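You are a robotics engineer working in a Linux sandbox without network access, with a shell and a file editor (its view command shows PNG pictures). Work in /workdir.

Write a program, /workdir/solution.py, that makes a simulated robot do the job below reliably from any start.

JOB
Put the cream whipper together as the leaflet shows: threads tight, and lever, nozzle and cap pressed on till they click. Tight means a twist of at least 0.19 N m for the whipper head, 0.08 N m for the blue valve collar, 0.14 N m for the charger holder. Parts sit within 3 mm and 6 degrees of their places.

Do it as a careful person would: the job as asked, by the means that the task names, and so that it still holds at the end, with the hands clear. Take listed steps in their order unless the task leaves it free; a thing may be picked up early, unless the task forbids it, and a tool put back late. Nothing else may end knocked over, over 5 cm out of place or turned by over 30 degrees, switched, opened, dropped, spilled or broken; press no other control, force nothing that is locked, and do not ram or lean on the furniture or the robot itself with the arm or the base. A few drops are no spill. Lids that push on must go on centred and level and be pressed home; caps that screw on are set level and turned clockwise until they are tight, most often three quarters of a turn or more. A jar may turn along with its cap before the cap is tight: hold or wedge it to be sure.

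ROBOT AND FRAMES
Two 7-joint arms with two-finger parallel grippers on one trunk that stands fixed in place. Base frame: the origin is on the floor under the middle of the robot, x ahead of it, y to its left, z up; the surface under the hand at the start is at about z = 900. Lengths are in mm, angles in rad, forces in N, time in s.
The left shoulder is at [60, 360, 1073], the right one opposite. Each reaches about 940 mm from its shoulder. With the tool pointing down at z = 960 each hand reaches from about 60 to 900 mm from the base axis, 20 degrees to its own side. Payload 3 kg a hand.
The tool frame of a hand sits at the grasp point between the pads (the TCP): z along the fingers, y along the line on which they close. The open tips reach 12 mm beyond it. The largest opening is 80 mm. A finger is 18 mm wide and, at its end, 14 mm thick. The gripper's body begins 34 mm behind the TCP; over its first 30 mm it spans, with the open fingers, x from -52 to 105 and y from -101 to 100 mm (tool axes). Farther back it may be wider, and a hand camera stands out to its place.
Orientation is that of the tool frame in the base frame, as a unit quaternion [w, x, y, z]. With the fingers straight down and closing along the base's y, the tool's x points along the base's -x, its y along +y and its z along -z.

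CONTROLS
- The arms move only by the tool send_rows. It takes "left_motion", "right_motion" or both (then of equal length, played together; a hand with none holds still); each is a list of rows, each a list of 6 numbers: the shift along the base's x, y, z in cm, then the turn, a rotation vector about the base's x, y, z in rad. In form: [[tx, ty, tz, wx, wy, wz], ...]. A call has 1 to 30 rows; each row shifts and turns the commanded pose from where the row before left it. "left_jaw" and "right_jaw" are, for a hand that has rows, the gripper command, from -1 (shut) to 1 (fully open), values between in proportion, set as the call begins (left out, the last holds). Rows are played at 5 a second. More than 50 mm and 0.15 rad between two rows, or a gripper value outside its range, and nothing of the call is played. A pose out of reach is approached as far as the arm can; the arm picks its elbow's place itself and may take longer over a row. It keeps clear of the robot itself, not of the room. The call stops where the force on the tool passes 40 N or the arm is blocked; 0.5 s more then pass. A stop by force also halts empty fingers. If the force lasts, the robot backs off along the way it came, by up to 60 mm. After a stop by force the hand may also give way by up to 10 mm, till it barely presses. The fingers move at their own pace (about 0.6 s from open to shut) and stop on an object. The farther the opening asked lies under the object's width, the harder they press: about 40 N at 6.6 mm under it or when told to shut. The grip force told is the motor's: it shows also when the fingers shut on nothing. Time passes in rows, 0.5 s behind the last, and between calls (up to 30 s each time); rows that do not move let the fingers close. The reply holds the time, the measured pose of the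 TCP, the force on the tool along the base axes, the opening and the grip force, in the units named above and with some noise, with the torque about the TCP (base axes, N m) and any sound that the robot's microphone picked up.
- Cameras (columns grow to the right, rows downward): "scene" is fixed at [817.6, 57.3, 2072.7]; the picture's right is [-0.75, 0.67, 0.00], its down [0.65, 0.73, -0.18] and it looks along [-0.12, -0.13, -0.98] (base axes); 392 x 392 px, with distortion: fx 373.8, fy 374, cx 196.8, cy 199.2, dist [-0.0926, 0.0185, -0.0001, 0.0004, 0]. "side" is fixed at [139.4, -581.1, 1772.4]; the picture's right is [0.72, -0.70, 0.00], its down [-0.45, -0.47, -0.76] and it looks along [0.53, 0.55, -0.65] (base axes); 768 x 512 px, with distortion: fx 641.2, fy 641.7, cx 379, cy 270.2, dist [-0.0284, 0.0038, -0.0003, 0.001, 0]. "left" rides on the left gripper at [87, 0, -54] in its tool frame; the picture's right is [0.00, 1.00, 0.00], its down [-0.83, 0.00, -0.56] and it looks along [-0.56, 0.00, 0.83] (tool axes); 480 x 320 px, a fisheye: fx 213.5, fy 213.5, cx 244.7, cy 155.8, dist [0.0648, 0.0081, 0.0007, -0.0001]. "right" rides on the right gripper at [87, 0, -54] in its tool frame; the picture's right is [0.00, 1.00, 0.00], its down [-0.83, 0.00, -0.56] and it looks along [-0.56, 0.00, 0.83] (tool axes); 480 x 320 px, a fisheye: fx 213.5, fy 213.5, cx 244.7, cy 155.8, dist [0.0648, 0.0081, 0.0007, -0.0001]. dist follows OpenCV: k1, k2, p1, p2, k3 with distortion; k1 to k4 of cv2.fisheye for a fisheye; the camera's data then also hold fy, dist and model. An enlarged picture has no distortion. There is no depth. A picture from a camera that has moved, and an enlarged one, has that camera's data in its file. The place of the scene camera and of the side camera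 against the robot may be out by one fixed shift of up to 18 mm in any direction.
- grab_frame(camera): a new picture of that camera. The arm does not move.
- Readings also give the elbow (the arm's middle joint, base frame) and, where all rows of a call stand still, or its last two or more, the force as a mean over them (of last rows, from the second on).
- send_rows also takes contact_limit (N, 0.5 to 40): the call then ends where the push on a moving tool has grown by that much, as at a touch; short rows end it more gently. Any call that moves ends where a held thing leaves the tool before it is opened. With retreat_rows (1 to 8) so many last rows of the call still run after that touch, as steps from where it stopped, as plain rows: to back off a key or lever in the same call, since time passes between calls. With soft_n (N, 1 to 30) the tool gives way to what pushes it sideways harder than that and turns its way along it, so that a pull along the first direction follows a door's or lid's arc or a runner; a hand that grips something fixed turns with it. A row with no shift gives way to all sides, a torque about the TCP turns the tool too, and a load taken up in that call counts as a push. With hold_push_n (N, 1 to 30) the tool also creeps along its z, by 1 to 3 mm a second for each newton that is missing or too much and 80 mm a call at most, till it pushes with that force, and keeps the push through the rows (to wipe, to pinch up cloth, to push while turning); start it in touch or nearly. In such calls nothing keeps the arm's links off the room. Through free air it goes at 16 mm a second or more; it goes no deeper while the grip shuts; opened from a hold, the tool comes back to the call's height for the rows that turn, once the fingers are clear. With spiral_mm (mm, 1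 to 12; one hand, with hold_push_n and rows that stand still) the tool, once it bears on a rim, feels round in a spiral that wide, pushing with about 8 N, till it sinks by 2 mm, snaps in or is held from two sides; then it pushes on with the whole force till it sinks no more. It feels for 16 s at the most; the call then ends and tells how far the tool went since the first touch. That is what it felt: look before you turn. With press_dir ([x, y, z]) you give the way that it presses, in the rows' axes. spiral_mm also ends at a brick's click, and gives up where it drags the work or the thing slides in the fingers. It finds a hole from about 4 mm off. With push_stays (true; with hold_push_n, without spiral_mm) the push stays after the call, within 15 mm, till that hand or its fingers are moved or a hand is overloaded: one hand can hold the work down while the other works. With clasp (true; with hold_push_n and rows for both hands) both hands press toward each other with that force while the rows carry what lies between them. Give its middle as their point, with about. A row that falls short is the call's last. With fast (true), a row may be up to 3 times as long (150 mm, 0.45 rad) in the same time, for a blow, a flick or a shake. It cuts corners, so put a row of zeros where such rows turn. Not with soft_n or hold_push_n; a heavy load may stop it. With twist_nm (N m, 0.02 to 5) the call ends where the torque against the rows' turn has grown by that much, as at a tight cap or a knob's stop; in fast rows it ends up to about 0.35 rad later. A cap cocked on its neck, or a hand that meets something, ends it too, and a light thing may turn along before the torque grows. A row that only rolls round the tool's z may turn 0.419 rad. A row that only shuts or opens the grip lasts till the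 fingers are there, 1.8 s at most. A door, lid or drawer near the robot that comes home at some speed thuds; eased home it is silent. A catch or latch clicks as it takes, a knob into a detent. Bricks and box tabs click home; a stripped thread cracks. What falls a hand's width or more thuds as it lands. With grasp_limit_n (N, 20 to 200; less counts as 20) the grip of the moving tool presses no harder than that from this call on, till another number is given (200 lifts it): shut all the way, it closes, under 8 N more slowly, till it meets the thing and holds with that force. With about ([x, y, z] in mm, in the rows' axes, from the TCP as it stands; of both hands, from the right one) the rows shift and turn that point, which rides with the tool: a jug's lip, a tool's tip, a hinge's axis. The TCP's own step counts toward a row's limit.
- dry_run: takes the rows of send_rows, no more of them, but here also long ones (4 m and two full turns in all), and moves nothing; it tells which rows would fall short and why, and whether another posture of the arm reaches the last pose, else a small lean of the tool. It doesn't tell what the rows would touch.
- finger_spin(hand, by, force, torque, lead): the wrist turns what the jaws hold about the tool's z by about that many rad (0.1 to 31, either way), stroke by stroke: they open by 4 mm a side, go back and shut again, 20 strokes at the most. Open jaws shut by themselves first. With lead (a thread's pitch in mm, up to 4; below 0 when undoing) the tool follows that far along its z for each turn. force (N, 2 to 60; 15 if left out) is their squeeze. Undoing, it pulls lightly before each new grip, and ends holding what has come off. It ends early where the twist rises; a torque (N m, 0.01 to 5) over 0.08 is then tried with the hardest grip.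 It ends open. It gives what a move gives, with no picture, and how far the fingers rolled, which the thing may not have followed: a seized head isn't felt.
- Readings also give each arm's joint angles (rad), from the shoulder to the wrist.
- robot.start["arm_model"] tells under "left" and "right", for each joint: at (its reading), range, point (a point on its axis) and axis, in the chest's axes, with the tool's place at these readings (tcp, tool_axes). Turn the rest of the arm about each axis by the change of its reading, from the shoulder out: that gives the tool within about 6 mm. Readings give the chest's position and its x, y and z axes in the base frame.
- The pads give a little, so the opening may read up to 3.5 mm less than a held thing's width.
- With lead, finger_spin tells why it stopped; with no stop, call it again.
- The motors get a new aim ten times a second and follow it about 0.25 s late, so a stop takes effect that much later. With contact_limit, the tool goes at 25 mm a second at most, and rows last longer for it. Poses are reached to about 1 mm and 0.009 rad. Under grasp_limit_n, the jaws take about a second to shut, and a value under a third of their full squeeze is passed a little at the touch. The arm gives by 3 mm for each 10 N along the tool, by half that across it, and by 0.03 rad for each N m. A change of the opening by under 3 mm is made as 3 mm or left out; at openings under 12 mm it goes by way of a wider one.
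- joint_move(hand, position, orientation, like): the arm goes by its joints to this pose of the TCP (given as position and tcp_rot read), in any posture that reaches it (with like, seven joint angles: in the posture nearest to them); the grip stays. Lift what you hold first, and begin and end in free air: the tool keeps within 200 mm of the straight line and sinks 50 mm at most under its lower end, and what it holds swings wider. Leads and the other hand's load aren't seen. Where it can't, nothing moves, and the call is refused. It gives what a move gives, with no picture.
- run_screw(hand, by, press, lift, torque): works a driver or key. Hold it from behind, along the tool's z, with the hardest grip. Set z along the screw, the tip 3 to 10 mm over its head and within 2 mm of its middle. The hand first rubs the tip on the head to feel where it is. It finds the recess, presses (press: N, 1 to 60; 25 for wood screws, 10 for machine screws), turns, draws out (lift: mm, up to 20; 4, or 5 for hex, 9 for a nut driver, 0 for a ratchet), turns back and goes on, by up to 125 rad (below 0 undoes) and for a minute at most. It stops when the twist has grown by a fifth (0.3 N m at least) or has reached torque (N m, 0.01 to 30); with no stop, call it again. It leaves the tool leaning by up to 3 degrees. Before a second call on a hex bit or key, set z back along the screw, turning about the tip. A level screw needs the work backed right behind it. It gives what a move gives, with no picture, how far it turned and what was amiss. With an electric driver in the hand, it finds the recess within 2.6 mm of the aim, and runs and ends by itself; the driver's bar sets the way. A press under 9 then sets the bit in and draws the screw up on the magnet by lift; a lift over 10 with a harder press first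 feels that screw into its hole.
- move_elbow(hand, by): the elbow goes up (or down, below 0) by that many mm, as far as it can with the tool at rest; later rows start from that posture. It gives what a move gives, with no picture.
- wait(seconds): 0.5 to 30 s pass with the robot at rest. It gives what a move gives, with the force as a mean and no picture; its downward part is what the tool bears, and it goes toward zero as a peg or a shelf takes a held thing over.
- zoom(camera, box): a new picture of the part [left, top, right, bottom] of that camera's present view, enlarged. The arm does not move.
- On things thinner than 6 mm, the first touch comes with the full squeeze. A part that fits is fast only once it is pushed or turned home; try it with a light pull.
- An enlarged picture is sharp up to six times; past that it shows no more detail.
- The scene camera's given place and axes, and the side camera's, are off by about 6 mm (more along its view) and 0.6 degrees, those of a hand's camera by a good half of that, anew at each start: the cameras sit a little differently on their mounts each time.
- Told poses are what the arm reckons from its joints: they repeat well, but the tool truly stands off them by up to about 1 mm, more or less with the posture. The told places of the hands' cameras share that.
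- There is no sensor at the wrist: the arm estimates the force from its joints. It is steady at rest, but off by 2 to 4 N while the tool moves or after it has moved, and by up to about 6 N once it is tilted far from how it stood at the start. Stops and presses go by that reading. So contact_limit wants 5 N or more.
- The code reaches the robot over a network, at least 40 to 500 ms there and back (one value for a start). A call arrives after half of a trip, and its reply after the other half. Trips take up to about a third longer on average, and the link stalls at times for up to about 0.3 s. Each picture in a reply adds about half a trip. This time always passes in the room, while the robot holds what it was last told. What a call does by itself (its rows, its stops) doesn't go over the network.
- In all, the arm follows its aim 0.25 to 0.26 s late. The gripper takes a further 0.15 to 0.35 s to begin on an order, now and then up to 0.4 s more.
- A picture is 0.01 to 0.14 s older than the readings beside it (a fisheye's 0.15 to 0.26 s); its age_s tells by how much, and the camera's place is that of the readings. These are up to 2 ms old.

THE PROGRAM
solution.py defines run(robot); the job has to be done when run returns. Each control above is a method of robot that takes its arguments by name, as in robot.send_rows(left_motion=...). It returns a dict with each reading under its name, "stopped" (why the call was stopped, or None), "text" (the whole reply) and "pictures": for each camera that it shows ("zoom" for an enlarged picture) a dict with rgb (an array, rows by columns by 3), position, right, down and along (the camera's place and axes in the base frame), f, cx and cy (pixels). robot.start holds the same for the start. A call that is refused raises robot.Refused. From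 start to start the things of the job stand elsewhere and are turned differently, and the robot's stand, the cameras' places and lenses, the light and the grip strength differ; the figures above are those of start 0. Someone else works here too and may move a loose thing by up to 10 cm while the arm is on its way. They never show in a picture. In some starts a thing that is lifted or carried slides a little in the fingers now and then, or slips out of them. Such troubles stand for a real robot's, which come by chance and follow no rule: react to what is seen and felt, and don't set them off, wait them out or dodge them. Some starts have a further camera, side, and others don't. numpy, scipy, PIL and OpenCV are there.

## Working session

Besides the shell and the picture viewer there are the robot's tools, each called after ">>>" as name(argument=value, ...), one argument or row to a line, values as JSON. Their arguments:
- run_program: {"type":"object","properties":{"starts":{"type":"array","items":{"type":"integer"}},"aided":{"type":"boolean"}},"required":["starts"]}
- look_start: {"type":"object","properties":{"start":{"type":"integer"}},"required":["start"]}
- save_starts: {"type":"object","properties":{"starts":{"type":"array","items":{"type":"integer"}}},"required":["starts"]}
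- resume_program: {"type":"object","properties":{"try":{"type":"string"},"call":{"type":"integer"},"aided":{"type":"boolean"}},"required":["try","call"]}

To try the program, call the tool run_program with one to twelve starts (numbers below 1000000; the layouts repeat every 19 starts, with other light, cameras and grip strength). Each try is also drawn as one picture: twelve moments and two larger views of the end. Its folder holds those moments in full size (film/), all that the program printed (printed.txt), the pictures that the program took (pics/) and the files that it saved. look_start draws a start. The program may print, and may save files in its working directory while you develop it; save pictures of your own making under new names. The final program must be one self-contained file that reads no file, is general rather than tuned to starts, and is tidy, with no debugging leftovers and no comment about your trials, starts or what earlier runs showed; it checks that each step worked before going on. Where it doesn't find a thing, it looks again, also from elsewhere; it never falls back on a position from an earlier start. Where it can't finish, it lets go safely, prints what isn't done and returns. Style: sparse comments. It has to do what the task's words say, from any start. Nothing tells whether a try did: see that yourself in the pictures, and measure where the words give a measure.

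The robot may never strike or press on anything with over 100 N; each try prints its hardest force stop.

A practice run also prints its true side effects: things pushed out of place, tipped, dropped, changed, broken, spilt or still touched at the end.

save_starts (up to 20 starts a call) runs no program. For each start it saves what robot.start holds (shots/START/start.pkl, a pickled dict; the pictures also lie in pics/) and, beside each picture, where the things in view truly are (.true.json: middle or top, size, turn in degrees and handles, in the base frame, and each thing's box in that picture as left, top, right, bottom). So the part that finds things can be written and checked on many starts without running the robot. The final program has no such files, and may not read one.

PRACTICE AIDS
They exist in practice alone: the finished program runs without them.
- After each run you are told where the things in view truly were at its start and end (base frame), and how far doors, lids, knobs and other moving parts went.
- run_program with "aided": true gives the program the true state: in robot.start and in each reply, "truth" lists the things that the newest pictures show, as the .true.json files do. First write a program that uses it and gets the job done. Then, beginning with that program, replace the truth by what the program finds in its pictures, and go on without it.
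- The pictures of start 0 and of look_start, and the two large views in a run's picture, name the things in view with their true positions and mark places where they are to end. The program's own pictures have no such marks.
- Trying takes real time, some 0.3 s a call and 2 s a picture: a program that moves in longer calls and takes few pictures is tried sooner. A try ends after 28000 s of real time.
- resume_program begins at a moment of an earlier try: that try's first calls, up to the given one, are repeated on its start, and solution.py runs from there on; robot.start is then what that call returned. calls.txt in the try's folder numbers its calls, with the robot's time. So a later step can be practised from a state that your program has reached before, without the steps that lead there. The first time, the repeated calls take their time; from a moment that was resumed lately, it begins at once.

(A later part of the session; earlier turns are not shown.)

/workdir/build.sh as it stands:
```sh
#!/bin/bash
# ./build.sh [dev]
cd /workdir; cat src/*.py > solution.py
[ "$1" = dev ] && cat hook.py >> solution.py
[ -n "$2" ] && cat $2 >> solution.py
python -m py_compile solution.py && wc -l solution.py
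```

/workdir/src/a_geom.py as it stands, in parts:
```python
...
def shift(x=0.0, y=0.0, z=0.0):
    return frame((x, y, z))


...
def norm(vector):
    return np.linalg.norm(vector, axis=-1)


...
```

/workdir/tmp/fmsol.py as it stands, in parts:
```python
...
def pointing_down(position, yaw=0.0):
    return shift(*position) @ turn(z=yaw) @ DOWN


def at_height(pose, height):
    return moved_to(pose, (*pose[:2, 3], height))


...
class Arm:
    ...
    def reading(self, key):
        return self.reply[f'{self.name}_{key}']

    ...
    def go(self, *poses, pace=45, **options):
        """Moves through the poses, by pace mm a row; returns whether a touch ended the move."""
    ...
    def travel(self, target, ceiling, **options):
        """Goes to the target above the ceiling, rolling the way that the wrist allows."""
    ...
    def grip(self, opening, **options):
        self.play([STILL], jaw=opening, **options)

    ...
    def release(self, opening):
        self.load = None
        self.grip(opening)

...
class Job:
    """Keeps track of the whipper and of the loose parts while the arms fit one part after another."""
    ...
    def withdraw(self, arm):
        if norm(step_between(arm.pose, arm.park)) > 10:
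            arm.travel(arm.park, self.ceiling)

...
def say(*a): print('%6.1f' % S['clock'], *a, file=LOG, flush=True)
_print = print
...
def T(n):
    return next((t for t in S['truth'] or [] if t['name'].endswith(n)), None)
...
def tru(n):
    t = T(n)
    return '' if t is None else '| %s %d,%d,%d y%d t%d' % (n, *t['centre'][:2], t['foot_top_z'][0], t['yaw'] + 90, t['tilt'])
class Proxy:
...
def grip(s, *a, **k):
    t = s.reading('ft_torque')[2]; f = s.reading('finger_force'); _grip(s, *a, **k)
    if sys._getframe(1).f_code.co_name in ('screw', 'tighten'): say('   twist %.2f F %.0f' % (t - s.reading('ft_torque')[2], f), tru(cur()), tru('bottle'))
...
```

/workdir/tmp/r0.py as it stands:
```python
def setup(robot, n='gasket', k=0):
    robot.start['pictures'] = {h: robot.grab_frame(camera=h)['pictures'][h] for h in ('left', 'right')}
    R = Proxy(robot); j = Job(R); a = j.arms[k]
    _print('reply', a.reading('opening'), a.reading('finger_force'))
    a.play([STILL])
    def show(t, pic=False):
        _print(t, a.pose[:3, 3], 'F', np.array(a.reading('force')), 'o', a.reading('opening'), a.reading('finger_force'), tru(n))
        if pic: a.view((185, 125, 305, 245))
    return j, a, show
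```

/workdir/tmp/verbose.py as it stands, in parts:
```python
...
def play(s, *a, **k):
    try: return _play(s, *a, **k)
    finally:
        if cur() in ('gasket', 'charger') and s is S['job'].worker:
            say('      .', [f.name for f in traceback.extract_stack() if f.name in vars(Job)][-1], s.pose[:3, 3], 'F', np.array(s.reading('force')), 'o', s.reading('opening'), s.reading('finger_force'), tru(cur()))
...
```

>>> run_program(
  starts=[304,306,323,325,342,344,361,363,380,382],
  aided=true,
)

```text
start 304: the program ran to its end; ended at 37 s after 16 calls; force stops 1, the hardest at 40 N; side effects: whipper bottle is still touched; whipper gasket is still touched; picture: runs/040_start304/film.png
truly, at the start (base frame, mm): whipper bottle middle [660.0, 40.0, 1033.0], turned -90.0 degrees; red gasket middle [600.0, 190.0, 969.0], turned -90.0 degrees; brass valve middle [600.0, 310.0, 977.0], turned -90.0 degrees; cream charger middle [745.0, -110.0, 997.0], turned -90.0 degrees; whipper head middle [730.0, 195.0, 982.0], turned -90.0 degrees; blue valve collar middle [730.0, 320.0, 983.0], turned -90.0 degrees; blue lever middle [601.0, -100.0, 972.0], turned -90.0 degrees; charger holder middle [745.0, -200.0, 1000.0], turned -90.0 degrees; white nozzle middle [615.0, -200.0, 986.0], turned -90.0 degrees; red nozzle cap middle [675.0, -280.0, 972.0], turned -90.0 degrees; pastry board middle [685.0, 40.0, 938.0], turned -90.0 degrees; kitchen scale tare button middle [664.0, 465.0, 919.0], slid to -0.0 (shut 0.0, open 2.0); dial middle [890.0, 350.0, 948.0], turned to 0.0 degrees (shut 0.0, open 355.0)
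truly, at the end (base frame, mm): whipper bottle middle [599.0, 200.0, 1033.0], turned -91.0 degrees; red gasket middle [599.0, 200.0, 1099.0], turned -103.0 degrees; brass valve middle [600.0, 310.0, 977.0], turned -90.0 degrees; cream charger middle [745.0, -110.0, 997.0], turned -90.0 degrees; whipper head middle [730.0, 195.0, 982.0], turned -90.0 degrees; blue valve collar middle [730.0, 320.0, 983.0], turned -90.0 degrees; blue lever middle [601.0, -100.0, 972.0], turned -90.0 degrees; charger holder middle [745.0, -200.0, 1000.0], turned -90.0 degrees; white nozzle middle [615.0, -200.0, 986.0], turned -90.0 degrees; red nozzle cap middle [675.0, -280.0, 972.0], turned -90.0 degrees; pastry board middle [685.0, 40.0, 938.0], turned -90.0 degrees; kitchen scale tare button middle [664.0, 465.0, 919.0], slid to -0.0 (shut 0.0, open 2.0); dial middle [890.0, 350.0, 948.0], turned to 0.0 degrees (shut 0.0, open 355.0); kitchen timer middle [890.0, 350.0, 917.0], turned -90.0 degrees; kitchen scale middle [750.0, 520.0, 909.0], turned -90.0 degrees; lid middle [960.0, 50.0, 944.0], turned -82.0 degrees
truly, parts that move: kitchen scale tare button slides from 0 (shut) to 2 (open) mm: -0 at the start, -0 to -0 on the way, -0 at the end; dial turns from 0 (shut) to 355 (open) degrees: 0 at the start, 0 to 0 on the way, 0 at the end
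Hindrance('the left arm fell short (stopped in row 8 (left hand): the force on the tool passed its limit at 40 N (the readings are from after the stop

start 306: the program ran to its end; ended at 32 s after 16 calls; force stops 1, the hardest at 40 N; side effects: whipper bottle is still touched; whipper gasket is still touched; picture: runs/040_start306/film.png
truly, at the start (base frame, mm): whipper bottle middle [660.0, -10.0, 1033.0], turned -90.0 degrees; red gasket middle [600.0, 140.0, 969.0], turned -90.0 degrees; brass valve middle [600.0, 260.0, 977.0], turned -90.0 degrees; cream charger middle [745.0, -160.0, 997.0], turned -90.0 degrees; whipper head middle [730.0, 145.0, 982.0], turned -90.0 degrees; blue valve collar middle [730.0, 270.0, 983.0], turned -90.0 degrees; blue lever middle [601.0, -150.0, 972.0], turned -90.0 degrees; charger holder middle [745.0, -250.0, 1000.0], turned -90.0 degrees; white nozzle middle [615.0, -250.0, 986.0], turned -90.0 degrees; red nozzle cap middle [675.0, -330.0, 972.0], turned -90.0 degrees
truly, at the end (base frame, mm): whipper bottle middle [602.0, 150.0, 1033.0], turned -88.0 degrees; red gasket middle [602.0, 151.0, 1100.0], turned -85.0 degrees; brass valve middle [600.0, 260.0, 977.0], turned -90.0 degrees; cream charger middle [745.0, -160.0, 997.0], turned -90.0 degrees; whipper head middle [730.0, 145.0, 982.0], turned -90.0 degrees; blue valve collar middle [730.0, 270.0, 983.0], turned -90.0 degrees; blue lever middle [601.0, -150.0, 972.0], turned -90.0 degrees; charger holder middle [745.0, -250.0, 1000.0], turned -90.0 degrees; white nozzle middle [615.0, -250.0, 986.0], turned -90.0 degrees; red nozzle cap middle [675.0, -330.0, 972.0], turned -90.0 degrees; pastry board middle [685.0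, -10.0, 938.0], turned -90.0 degrees; dial middle [890.0, 300.0, 948.0], turned to 0.0 degrees (shut 0.0, open 355.0); kitchen timer middle [890.0, 300.0, 917.0], turned -90.0 degrees; kitchen scale middle [750.0, 470.0, 909.0], turned -90.0 degrees; lid middle [960.0, 0.0, 944.0], turned -82.0 degrees; cream cheese tub middle [960.0, 0.0, 923.0], turned -82.0 degrees
truly, parts that move: dial turns from 0 (shut) to 355 (open) degrees: 0 at the start, 0 to 0 on the way, 0 at the end
Hindrance('the left arm fell short (stopped in row 9 (left hand): the force on the tool passed its limit at 40 N (the readings are from after the stop

start 323: the program ran to its end; ended at 31 s after 16 calls; force stops 1, the hardest at 40 N; side effects: whipper bottle is still touched; whipper gasket is still touched; picture: runs/040_start323/film.png
truly, at the start (base frame, mm): whipper bottle middle [660.0, 40.0, 1033.0], turned -90.0 degrees; red gasket middle [600.0, 190.0, 969.0], turned -90.0 degrees; brass valve middle [600.0, 310.0, 977.0], turned -90.0 degrees; cream charger middle [745.0, -110.0, 997.0], turned -90.0 degrees; whipper head middle [730.0, 195.0, 982.0], turned -90.0 degrees; blue valve collar middle [730.0, 320.0, 983.0], turned -90.0 degrees; blue lever middle [601.0, -100.0, 972.0], turned -90.0 degrees; charger holder middle [745.0, -200.0, 1000.0], turned -90.0 degrees; white nozzle middle [615.0, -200.0, 986.0], turned -90.0 degrees; red nozzle cap middle [675.0, -280.0, 972.0], turned -90.0 degrees; pastry board middle [685.0, 40.0, 938.0], turned -90.0 degrees
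truly, at the end (base frame, mm): whipper bottle middle [600.0, 200.0, 1033.0], turned -89.0 degrees; red gasket middle [600.0, 201.0, 1100.0], turned -93.0 degrees; brass valve middle [600.0, 310.0, 977.0], turned -90.0 degrees; cream charger middle [745.0, -110.0, 997.0], turned -90.0 degrees; whipper head middle [730.0, 195.0, 982.0], turned -90.0 degrees; blue valve collar middle [730.0, 320.0, 983.0], turned -90.0 degrees; blue lever middle [601.0, -100.0, 972.0], turned -90.0 degrees; charger holder middle [745.0, -200.0, 1000.0], turned -90.0 degrees; white nozzle middle [615.0, -200.0, 986.0], turned -90.0 degrees; red nozzle cap middle [675.0, -280.0, 972.0], turned -90.0 degrees; pastry board middle [685.0, 40.0, 938.0], turned -90.0 degrees; kitchen scale tare button middle [664.0, 465.0, 919.0], slid to -0.0 (shut 0.0, open 2.0); dial middle [890.0, 350.0, 948.0], turned to 0.0 degrees (shut 0.0, open 355.0); kitchen timer middle [890.0, 350.0, 917.0], turned -90.0 degrees; kitchen scale middle [750.0, 520.0, 909.0], turned -90.0 degrees; lid middle [960.0, 50.0, 944.0], turned -82.0 degrees
truly, parts that move: kitchen scale tare button slides from 0 (shut) to 2 (open) mm: -0 at the start, -0 to -0 on the way, -0 at the end; dial turns from 0 (shut) to 355 (open) degrees: 0 at the start, 0 to 0 on the way, 0 at the end
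Hindrance('the left arm fell short (stopped in row 8 (left hand): the force on the tool passed its limit at 40 N (the readings are from after the stop

start 325: the program ran to its end; ended at 30 s after 16 calls; force stops 1, the hardest at 40 N; side effects: whipper bottle is still touched; whipper gasket is still touched; picture: runs/040_start325/film.png
truly, at the start (base frame, mm): whipper bottle middle [660.0, -10.0, 1033.0], turned -90.0 degrees; red gasket middle [600.0, 140.0, 969.0], turned -90.0 degrees; brass valve middle [600.0, 260.0, 977.0], turned -90.0 degrees; cream charger middle [745.0, -160.0, 997.0], turned -90.0 degrees; whipper head middle [730.0, 145.0, 982.0], turned -90.0 degrees; blue valve collar middle [730.0, 270.0, 983.0], turned -90.0 degrees; blue lever middle [601.0, -150.0, 972.0], turned -90.0 degrees; charger holder middle [745.0, -250.0, 1000.0], turned -90.0 degrees; white nozzle middle [615.0, -250.0, 986.0], turned -90.0 degrees; red nozzle cap middle [675.0, -330.0, 972.0], turned -90.0 degrees; pastry board middle [685.0, -10.0, 938.0], turned -90.0 degrees; kitchen scale tare button middle [664.0, 415.0, 919.0], slid to -0.0 (shut 0.0, open 2.0)
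truly, at the end (base frame, mm): whipper bottle middle [604.0, 151.0, 1033.0], turned -89.0 degrees; red gasket middle [604.0, 152.0, 1100.0], turned -89.0 degrees; brass valve middle [600.0, 260.0, 977.0], turned -90.0 degrees; cream charger middle [745.0, -160.0, 997.0], turned -90.0 degrees; whipper head middle [730.0, 145.0, 982.0], turned -90.0 degrees; blue valve collar middle [730.0, 270.0, 983.0], turned -90.0 degrees; blue lever middle [601.0, -150.0, 972.0], turned -90.0 degrees; charger holder middle [745.0, -250.0, 1000.0], turned -90.0 degrees; white nozzle middle [615.0, -250.0, 986.0], turned -90.0 degrees; red nozzle cap middle [675.0, -330.0, 972.0], turned -90.0 degrees; pastry board middle [685.0, -10.0, 938.0], turned -90.0 degrees; kitchen scale tare button middle [664.0, 415.0, 919.0], slid to -0.0 (shut 0.0, open 2.0); dial middle [890.0, 300.0, 948.0], turned to 0.0 degrees (shut 0.0, open 355.0); kitchen timer middle [890.0, 300.0, 917.0], turned -90.0 degrees; kitchen scale middle [750.0, 470.0, 909.0], turned -90.0 degrees; lid middle [960.0, 0.0, 944.0], turned -82.0 degrees
truly, parts that move: kitchen scale tare button slides from 0 (shut) to 2 (open) mm: -0 at the start, -0 to -0 on the way, -0 at the end; dial turns from 0 (shut) to 355 (open) degrees: 0 at the start, 0 to 0 on the way, 0 at the end
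Hindrance('the left arm fell short (stopped in row 9 (left hand): the force on the tool passed its limit at 40 N (the readings are from after the stop

start 342: the program ran to its end; ended at 67 s after 33 calls; force stops 1, the hardest at 43 N; side effects: whipper bottle is still touched; whipper gasket is still touched; picture: runs/040_start342/film.png
truly, at the start (base frame, mm): whipper bottle middle [660.0, 40.0, 1033.0], turned -90.0 degrees; red gasket middle [600.0, 190.0, 969.0], turned -90.0 degrees; brass valve middle [600.0, 310.0, 977.0], turned -90.0 degrees; cream charger middle [745.0, -110.0, 997.0], turned -90.0 degrees; whipper head middle [730.0, 195.0, 982.0], turned -90.0 degrees; blue valve collar middle [730.0, 320.0, 983.0], turned -90.0 degrees; blue lever middle [601.0, -100.0, 972.0], turned -90.0 degrees; charger holder middle [745.0, -200.0, 1000.0], turned -90.0 degrees; white nozzle middle [615.0, -200.0, 986.0], turned -90.0 degrees; red nozzle cap middle [675.0, -280.0, 972.0], turned -90.0 degrees; pastry board middle [685.0, 40.0, 938.0], turned -90.0 degrees; kitchen scale tare button middle [664.0, 465.0, 919.0], slid to -0.0 (shut 0.0, open 2.0)
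truly, at the end (base frame, mm): whipper bottle middle [604.0, 201.0, 1033.0], turned -90.0 degrees; red gasket middle [604.0, 202.0, 1100.0], turned -91.0 degrees; brass valve middle [600.0, 310.0, 977.0], turned -90.0 degrees; cream charger middle [745.0, -110.0, 997.0], turned -90.0 degrees; whipper head middle [730.0, 195.0, 982.0], turned -90.0 degrees; blue valve collar middle [730.0, 320.0, 983.0], turned -90.0 degrees; blue lever middle [601.0, -100.0, 972.0], turned -90.0 degrees; charger holder middle [745.0, -200.0, 1000.0], turned -90.0 degrees; white nozzle middle [615.0, -200.0, 986.0], turned -90.0 degrees; red nozzle cap middle [675.0, -280.0, 972.0], turned -90.0 degrees; pastry board middle [685.0, 40.0, 938.0], turned -90.0 degrees; kitchen scale tare button middle [664.0, 465.0, 919.0], slid to -0.0 (shut 0.0, open 2.0); dial middle [890.0, 350.0, 948.0], turned to 0.0 degrees (shut 0.0, open 355.0); kitchen timer middle [890.0, 350.0, 917.0], turned -90.0 degrees; kitchen scale middle [750.0, 520.0, 909.0], turned -90.0 degrees; lid middle [960.0, 50.0, 944.0], turned -82.0 degrees
truly, parts that move: kitchen scale tare button slides from 0 (shut) to 2 (open) mm: -0 at the start, -0 to -0 on the way, -0 at the end; dial turns from 0 (shut) to 355 (open) degrees: 0 at the start, 0 to 0 on the way, 0 at the end
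Hindrance('the left arm fell short (stopped in row 9 (left hand): the force on the tool passed its limit at 43 N (the readings are from after the stop

start 344: the program ran to its end; ended at 34 s after 16 calls; force stops 1, the hardest at 40 N; side effects: whipper bottle is still touched; whipper gasket is still touched; picture: runs/040_start344/film.png
truly, at the start (base frame, mm): whipper bottle middle [660.0, -10.0, 1033.0], turned -90.0 degrees; red gasket middle [600.0, 140.0, 969.0], turned -90.0 degrees; brass valve middle [600.0, 260.0, 977.0], turned -90.0 degrees; cream charger middle [745.0, -160.0, 997.0], turned -90.0 degrees; whipper head middle [730.0, 145.0, 982.0], turned -90.0 degrees; blue valve collar middle [730.0, 270.0, 983.0], turned -90.0 degrees; blue lever middle [601.0, -150.0, 972.0], turned -90.0 degrees; charger holder middle [745.0, -250.0, 1000.0], turned -90.0 degrees; white nozzle middle [615.0, -250.0, 986.0], turned -90.0 degrees; red nozzle cap middle [675.0, -330.0, 972.0], turned -90.0 degrees; pastry board middle [685.0, -10.0, 938.0], turned -90.0 degrees
truly, at the end (base frame, mm): whipper bottle middle [603.0, 151.0, 1033.0], turned -90.0 degrees; red gasket middle [603.0, 151.0, 1100.0], turned -89.0 degrees; brass valve middle [600.0, 260.0, 977.0], turned -90.0 degrees; cream charger middle [745.0, -160.0, 997.0], turned -90.0 degrees; whipper head middle [730.0, 145.0, 982.0], turned -90.0 degrees; blue valve collar middle [730.0, 270.0, 983.0], turned -90.0 degrees; blue lever middle [601.0, -150.0, 972.0], turned -90.0 degrees; charger holder middle [745.0, -250.0, 1000.0], turned -90.0 degrees; white nozzle middle [615.0, -250.0, 986.0], turned -90.0 degrees; red nozzle cap middle [675.0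, -330.0, 972.0], turned -90.0 degrees; pastry board middle [685.0, -10.0, 938.0], turned -90.0 degrees; kitchen scale tare button middle [664.0, 415.0, 919.0], slid to -0.0 (shut 0.0, open 2.0); dial middle [890.0, 300.0, 948.0], turned to 0.0 degrees (shut 0.0, open 355.0); kitchen timer middle [890.0, 300.0, 917.0], turned -90.0 degrees; kitchen scale middle [750.0, 470.0, 909.0], turned -90.0 degrees; lid middle [960.0, 0.0, 944.0], turned -82.0 degrees
truly, parts that move: kitchen scale tare button slides from 0 (shut) to 2 (open) mm: -0 at the start, -0 to -0 on the way, -0 at the end; dial turns from 0 (shut) to 355 (open) degrees: 0 at the start, 0 to 0 on the way, 0 at the end
Hindrance('the left arm fell short (stopped in row 8 (left hand): the force on the tool passed its limit at 40 N (the readings are from after the stop

start 361: the program ran to its end; ended at 31 s after 16 calls; force stops 1, the hardest at 47 N; side effects: whipper bottle is still touched; whipper gasket is still touched; picture: runs/040_start361/film.png
truly, at the start (base frame, mm): whipper bottle middle [660.0, 40.0, 1033.0], turned -90.0 degrees; red gasket middle [600.0, 190.0, 969.0], turned -90.0 degrees; brass valve middle [600.0, 310.0, 977.0], turned -90.0 degrees; cream charger middle [745.0, -110.0, 997.0], turned -90.0 degrees; whipper head middle [730.0, 195.0, 982.0], turned -90.0 degrees; blue valve collar middle [730.0, 320.0, 983.0], turned -90.0 degrees; blue lever middle [601.0, -100.0, 972.0], turned -90.0 degrees; charger holder middle [745.0, -200.0, 1000.0], turned -90.0 degrees; white nozzle middle [615.0, -200.0, 986.0], turned -90.0 degrees; red nozzle cap middle [675.0, -280.0, 972.0], turned -90.0 degrees; kitchen scale tare button middle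 [664.0, 465.0, 919.0], slid to -0.0 (shut 0.0, open 2.0)
truly, at the end (base frame, mm): whipper bottle middle [604.0, 200.0, 1033.0], turned -91.0 degrees; red gasket middle [604.0, 200.0, 1100.0], turned -91.0 degrees; brass valve middle [600.0, 310.0, 977.0], turned -90.0 degrees; cream charger middle [745.0, -110.0, 997.0], turned -90.0 degrees; whipper head middle [730.0, 195.0, 983.0], turned -90.0 degrees; blue valve collar middle [730.0, 320.0, 983.0], turned -90.0 degrees; blue lever middle [601.0, -100.0, 972.0], turned -90.0 degrees; charger holder middle [745.0, -200.0, 1000.0], turned -90.0 degrees; white nozzle middle [615.0, -200.0, 986.0], turned -90.0 degrees; red nozzle cap middle [675.0, -280.0, 972.0], turned -90.0 degrees; pastry board middle [685.0, 40.0, 938.0], turned -90.0 degrees; kitchen scale tare button middle [664.0, 465.0, 919.0], slid to -0.0 (shut 0.0, open 2.0); dial middle [890.0, 350.0, 948.0], turned to 0.0 degrees (shut 0.0, open 355.0); kitchen timer middle [890.0, 350.0, 917.0], turned -90.0 degrees; kitchen scale middle [750.0, 520.0, 909.0], turned -90.0 degrees; lid middle [960.0, 50.0, 944.0], turned -82.0 degrees
truly, parts that move: kitchen scale tare button slides from 0 (shut) to 2 (open) mm: -0 at the start, -0 to -0 on the way, -0 at the end; dial turns from 0 (shut) to 355 (open) degrees: 0 at the start, 0 to 0 on the way, 0 at the end
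Hindrance('the left arm fell short (stopped in row 9 (left hand): the force on the tool passed its limit at 47 N (the readings are from after the stop

start 363: the program ran to its end; ended at 36 s after 16 calls; force stops 1, the hardest at 40 N; side effects: whipper bottle is still touched; whipper gasket is still touched; picture: runs/040_start363/film.png
truly, at the start (base frame, mm): whipper bottle middle [660.0, -10.0, 1033.0], turned -90.0 degrees; red gasket middle [600.0, 140.0, 969.0], turned -90.0 degrees; brass valve middle [600.0, 260.0, 977.0], turned -90.0 degrees; cream charger middle [745.0, -160.0, 997.0], turned -90.0 degrees; whipper head middle [730.0, 145.0, 982.0], turned -90.0 degrees; blue valve collar middle [730.0, 270.0, 983.0], turned -90.0 degrees; blue lever middle [601.0, -150.0, 972.0], turned -90.0 degrees; charger holder middle [745.0, -250.0, 1000.0], turned -90.0 degrees; white nozzle middle [615.0, -250.0, 986.0], turned -90.0 degrees; red nozzle cap middle [675.0, -330.0, 972.0], turned -90.0 degrees; pastry board middle [685.0, -10.0, 938.0], turned -90.0 degrees
truly, at the end (base frame, mm): whipper bottle middle [602.0, 149.0, 1033.0], turned -91.0 degrees; red gasket middle [602.0, 150.0, 1100.0], turned -93.0 degrees; brass valve middle [600.0, 260.0, 977.0], turned -90.0 degrees; cream charger middle [745.0, -160.0, 997.0], turned -90.0 degrees; whipper head middle [730.0, 145.0, 982.0], turned -90.0 degrees; blue valve collar middle [730.0, 270.0, 983.0], turned -90.0 degrees; blue lever middle [601.0, -150.0, 972.0], turned -90.0 degrees; charger holder middle [745.0, -250.0, 1000.0], turned -90.0 degrees; white nozzle middle [615.0, -250.0, 986.0], turned -90.0 degrees; red nozzle cap middle [675.0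, -330.0, 972.0], turned -90.0 degrees; pastry board middle [685.0, -10.0, 938.0], turned -90.0 degrees; kitchen scale tare button middle [664.0, 415.0, 919.0], slid to -0.0 (shut 0.0, open 2.0); dial middle [890.0, 300.0, 948.0], turned to 0.0 degrees (shut 0.0, open 355.0); kitchen timer middle [890.0, 300.0, 917.0], turned -90.0 degrees; kitchen scale middle [750.0, 470.0, 909.0], turned -90.0 degrees; lid middle [960.0, 0.0, 944.0], turned -82.0 degrees
truly, parts that move: kitchen scale tare button slides from 0 (shut) to 2 (open) mm: -0 at the start, -0 to -0 on the way, -0 at the end; dial turns from 0 (shut) to 355 (open) degrees: 0 at the start, 0 to 0 on the way, 0 at the end
Hindrance('the left arm fell short (stopped in row 8 (left hand): the force on the tool passed its limit at 40 N (the readings are from after the stop

start 380: the program ran to its end; ended at 73 s after 33 calls; force stops 1, the hardest at 43 N; side effects: whipper bottle is still touched; whipper gasket is still touched; picture: runs/040_start380/film.png
truly, at the start (base frame, mm): whipper bottle middle [660.0, 40.0, 1033.0], turned -90.0 degrees; red gasket middle [600.0, 190.0, 969.0], turned -90.0 degrees; brass valve middle [600.0, 310.0, 977.0], turned -90.0 degrees; cream charger middle [745.0, -110.0, 997.0], turned -90.0 degrees; whipper head middle [730.0, 195.0, 982.0], turned -90.0 degrees; blue valve collar middle [730.0, 320.0, 983.0], turned -90.0 degrees; blue lever middle [601.0, -100.0, 972.0], turned -90.0 degrees; charger holder middle [745.0, -200.0, 1000.0], turned -90.0 degrees; white nozzle middle [615.0, -200.0, 986.0], turned -90.0 degrees; red nozzle cap middle [675.0, -280.0, 972.0], turned -90.0 degrees
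truly, at the end (base frame, mm): whipper bottle middle [603.0, 200.0, 1033.0], turned -89.0 degrees; red gasket middle [603.0, 200.0, 1100.0], turned -91.0 degrees; brass valve middle [600.0, 310.0, 977.0], turned -90.0 degrees; cream charger middle [745.0, -110.0, 997.0], turned -90.0 degrees; whipper head middle [730.0, 195.0, 982.0], turned -90.0 degrees; blue valve collar middle [730.0, 320.0, 983.0], turned -90.0 degrees; blue lever middle [601.0, -100.0, 972.0], turned -90.0 degrees; charger holder middle [745.0, -200.0, 1000.0], turned -90.0 degrees; white nozzle middle [615.0, -200.0, 986.0], turned -90.0 degrees; red nozzle cap middle [675.0, -280.0, 972.0], turned -90.0 degrees; pastry board middle [685.0, 40.0, 938.0], turned -90.0 degrees; kitchen scale tare button middle [664.0, 465.0, 919.0], slid to -0.0 (shut 0.0, open 2.0); dial middle [890.0, 350.0, 948.0], turned to 0.0 degrees (shut 0.0, open 355.0); kitchen timer middle [890.0, 350.0, 917.0], turned -90.0 degrees; kitchen scale middle [750.0, 520.0, 909.0], turned -90.0 degrees; lid middle [960.0, 50.0, 944.0], turned -82.0 degrees
truly, parts that move: kitchen scale tare button slides from 0 (shut) to 2 (open) mm: -0 at the start, -0 to -0 on the way, -0 at the end; dial turns from 0 (shut) to 355 (open) degrees: 0 at the start, 0 to 0 on the way, 0 at the end
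Hindrance('the left arm fell short (stopped in row 9 (left hand): the force on the tool passed its limit at 43 N (the readings are from after the stop

start 382: the program ran to its end; ended at 33 s after 16 calls; force stops 1, the hardest at 46 N; side effects: whipper bottle is still touched; whipper gasket is still touched; picture: runs/040_start382/film.png
truly, at the start (base frame, mm): whipper bottle middle [660.0, -10.0, 1033.0], turned -90.0 degrees; red gasket middle [600.0, 140.0, 969.0], turned -90.0 degrees; brass valve middle [600.0, 260.0, 977.0], turned -90.0 degrees; cream charger middle [745.0, -160.0, 997.0], turned -90.0 degrees; whipper head middle [730.0, 145.0, 982.0], turned -90.0 degrees; blue valve collar middle [730.0, 270.0, 983.0], turned -90.0 degrees; blue lever middle [601.0, -150.0, 972.0], turned -90.0 degrees; charger holder middle [745.0, -250.0, 1000.0], turned -90.0 degrees; white nozzle middle [615.0, -250.0, 986.0], turned -90.0 degrees; red nozzle cap middle [675.0, -330.0, 972.0], turned -90.0 degrees; pastry board middle [685.0, -10.0, 938.0], turned -90.0 degrees
truly, at the end (base frame, mm): whipper bottle middle [603.0, 150.0, 1033.0], turned -87.0 degrees; red gasket middle [603.0, 151.0, 1100.0], turned -88.0 degrees; brass valve middle [600.0, 260.0, 977.0], turned -90.0 degrees; cream charger middle [745.0, -160.0, 997.0], turned -90.0 degrees; whipper head middle [730.0, 145.0, 982.0], turned -90.0 degrees; blue valve collar middle [730.0, 270.0, 983.0], turned -90.0 degrees; blue lever middle [601.0, -150.0, 972.0], turned -90.0 degrees; charger holder middle [745.0, -250.0, 1000.0], turned -90.0 degrees; white nozzle middle [615.0, -250.0, 986.0], turned -90.0 degrees; red nozzle cap middle [675.0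, -330.0, 972.0], turned -90.0 degrees; pastry board middle [685.0, -10.0, 938.0], turned -90.0 degrees; kitchen scale tare button middle [664.0, 415.0, 919.0], slid to -0.0 (shut 0.0, open 2.0); dial middle [890.0, 300.0, 948.0], turned to 0.0 degrees (shut 0.0, open 355.0); kitchen timer middle [890.0, 300.0, 917.0], turned -90.0 degrees; kitchen scale middle [750.0, 470.0, 909.0], turned -90.0 degrees; lid middle [960.0, 0.0, 944.0], turned -82.0 degrees
truly, parts that move: kitchen scale tare button slides from 0 (shut) to 2 (open) mm: -0 at the start, -0 to -0 on the way, -0 at the end; dial turns from 0 (shut) to 355 (open) degrees: 0 at the start, 0 to 0 on the way, 0 at the end
Hindrance('the left arm fell short (stopped in row 9 (left hand): the force on the tool passed its limit at 46 N (the readings are from after the stop
```

```bash
cd /workdir; grep -v "/go\|  go\| OK \|grip/" runs/040_start*/log.txt | cut -c15-200
```

```text
342/log.txt:  24.4 C o 11.1/29.9 o 11.1/29.9 o 11.1/30.1 o 11.1/30.3 o 11.1/30.1 z1114.0 FAIL | gasket 660,37,1119 y-1 t1
380/log.txt:  26.8 C o 10.9/37.0 o 10.9/37.1 o 10.9/36.6 o 10.9/37.1 o 10.8/37.3 z1114.4 FAIL | gasket 661,35,1119 y0 t1
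```

```bash
cd /workdir; cat tmp/r0.py > tmp/r1.py; cat >> tmp/r1.py <<'E'
def run(robot):
    j, a, show = setup(robot)
    a.go(shift(z=10) @ a.pose, pace=5)
    a.release(80); show('open')
    a.go(shift(y=-30 + 34 - T('gasket')['centre'][1]) @ a.pose, pace=5)
    a.go(at_height(a.pose, 1109), pace=2, contact_limit=7); show('touch')
    for k in range(12):
        a.play([(0, 0, -1.5, 0, 0, 0)] * 2); show('down', k in (3, 8))
        if a.reading('force')[2] > 28: break
    a.play([(0, 0, 5, 0, 0, 0)] * 10); show('up', 1)
E
./build.sh dev tmp/r1.py
```

```text
1563 solution.py
```

>>> resume_program(
  try="025_start211",
  call=53,
  aided=true,
)

```text
start 211: the program ran to its end; ended at 109 s after 16 calls; force stops 0; side effects: whipper bottle is still touched; whipper gasket is still touched; picture: runs/041_start211/film.png
truly, at the start (base frame, mm): whipper bottle middle [660.0, -10.0, 1033.0], turned -90.0 degrees; red gasket middle [600.0, 140.0, 969.0], turned -90.0 degrees; brass valve middle [600.0, 260.0, 977.0], turned -90.0 degrees; cream charger middle [745.0, -160.0, 997.0], turned -90.0 degrees; whipper head middle [730.0, 145.0, 982.0], turned -90.0 degrees; blue valve collar middle [730.0, 270.0, 983.0], turned -90.0 degrees; blue lever middle [601.0, -150.0, 972.0], turned -90.0 degrees; charger holder middle [745.0, -250.0, 1000.0], turned -90.0 degrees; white nozzle middle [615.0, -250.0, 986.0], turned -90.0 degrees; red nozzle cap middle [675.0, -330.0, 972.0], turned -90.0 degrees; kitchen scale tare button middle [664.0, 415.0, 919.0], slid to -0.0 (shut 0.0, open 2.0)
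truly, at the end (base frame, mm): whipper bottle middle [579.0, -30.0, 1033.0], turned -90.0 degrees; red gasket middle [580.0, 4.0, 1138.0], turned -89.0 degrees; brass valve middle [600.0, 260.0, 977.0], turned -90.0 degrees; cream charger middle [745.0, -160.0, 997.0], turned -90.0 degrees; whipper head middle [730.0, 145.0, 982.0], turned -90.0 degrees; blue valve collar middle [730.0, 270.0, 983.0], turned -90.0 degrees; blue lever middle [601.0, -150.0, 972.0], turned -90.0 degrees; charger holder middle [745.0, -250.0, 1000.0], turned -90.0 degrees; white nozzle middle [615.0, -250.0, 986.0], turned -90.0 degrees; red nozzle cap middle [675.0, -330.0, 972.0], turned -90.0 degrees; pastry board middle [685.0, -10.0, 938.0], turned -90.0 degrees; lid middle [960.0, 0.0, 944.0], turned -82.0 degrees; cream cheese tub middle [960.0, 0.0, 923.0], turned -82.0 degrees
truly, parts that move: kitchen scale tare button slides from 0 (shut) to 2 (open) mm: -0 at the start, -0 to -0 on the way, -0 at the end
reply 36.2 24.1
open [ 579.2  -29.8 1127. ] F [-0.6 -0.1 -1.8] o 79.6 0.0 | gasket 579,-5,1111 y1 t0
touch [ 579.2  -20.6 1114.7] F [ 0.2 -0.1  2.4] o 79.6 0.1 | gasket 580,4,1099 y1 t5
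down [ 579.1  -20.7 1114.6] F [-0.3  0.1  7.2] o 79.6 0.0 | gasket 580,4,1099 y1 t5
down [ 579.1  -20.7 1114.5] F [-0.6  0.5 12. ] o 79.7 0.0 | gasket 580,4,1099 y1 t5
down [ 579.1  -20.7 1114.5] F [-1.1  0.8 17. ] o 79.7 0.3 | gasket 580,4,1099 y1 t5
down [ 579.2  -20.7 1114.5] F [-1.5  1.2 21.7] o 79.7 0.4 | gasket 580,4,1099 y1 t5
down [ 579.3  -20.8 1114.4] F [-2.2  1.7 27. ] o 79.9 0.7 | gasket 580,4,1099 y1 t5
down [ 579.3  -20.8 1114.3] F [-2.5  2.3 32. ] o 79.9 0.8 | gasket 580,4,1099 y1 t5
up [ 579.5  -20.4 1146.7] F [ 0.8 -0.7 -1.6] o 79.6 0.1 | gasket 580,4,1131 y1 t5
```

```bash
cd /workdir; cat > tmp/stress2.py <<'E'
def stress(j, a, until, kinds):
    def g():
        t = T('gasket'); return np.r_[t['centre'][:2], t['foot_top_z'][0]]
    def st(): return '%.1f/%.1f' % (a.reading('opening'), a.reading('finger_force'))
    def pose(p, z): return pointing_down((p[0], p[1], z))
    def count(k): tally[k] = tally.get(k, 0) + 1
    home = g(); n = 0; tally = {}
    while 1:
        last = S['clock'] > until
        k = 'B' if last else kinds[n % len(kinds)]; n += 1; L = [k]
        p = g(); b = T('bottle')['centre']
        if p[2] > 966 or p[2] < 960 or T('gasket')['tilt'] > 5 or norm(p[:2] - b[:2]) < 135 and abs(p[0] - b[0]) < 85 or S['clock'] > until + 100:
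            say('LOST', tru('gasket')); count('lost'); break
        a.travel(pose(p, 1005), 1000 if a.pose[2, 3] < 1050 else 1130, jaw=59)
        if norm(g() - p) > 3: continue
        a.go(pose(p, 979), pace=5, contact_limit=9)
        if a.pose[2, 3] > 984: say(k, 'missed', tru('gasket')); a.go(shift(z=25) @ a.pose); continue
        a.grip(27 if k == 'A' else 0, grasp_limit_n=200 if k == 'A' else 20); L.append(st())
        def step(*poses, **o):
            a.go(*poses, **o); L.append(st())
            if norm(g() + (0, 0, 15) - a.pose[:3, 3]) > 9: raise Setback
        try:
            step(shift(z=25) @ a.pose, pace=12)
            step(at_height(a.pose, 1160), pose(b, 1160), pace=30)
            step(pose(b, 1127), pace=4, contact_limit=8)
            step(pose(b, 1101), pace=2, contact_limit=7); L.append('z%.1f/%d' % (a.pose[2, 3], g()[2]))
            if not last:
                step(pose(b, 1140), pose(home, 1140), pose(home, 1005), pace=30)
                step(pose(home, 980), pace=5, contact_limit=8)
        except Setback:
            say(*L, 'DROPPED', tru('gasket')); count(k + 'drop'); continue
        a.release(55); a.go(shift(z=25) @ a.pose, pace=15)
        ok = abs(g()[2] - (1094 if last else 964)) < 2; count(k + str(ok) + 'L' * last)
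        say(*L, 'OK' if ok else 'FAIL', tru('gasket'))
    _print(tally)
def run(robot):
    j = Job(Proxy(robot)); a = j.arms[0]
    try:
        j.withdraw(j.arms[1])
        stress(j, a, 700, 'BA')
    except Exception as e: _print(repr(e)[:150])
E
./build.sh dev tmp/stress2.py
```

```text
1585 solution.py
```

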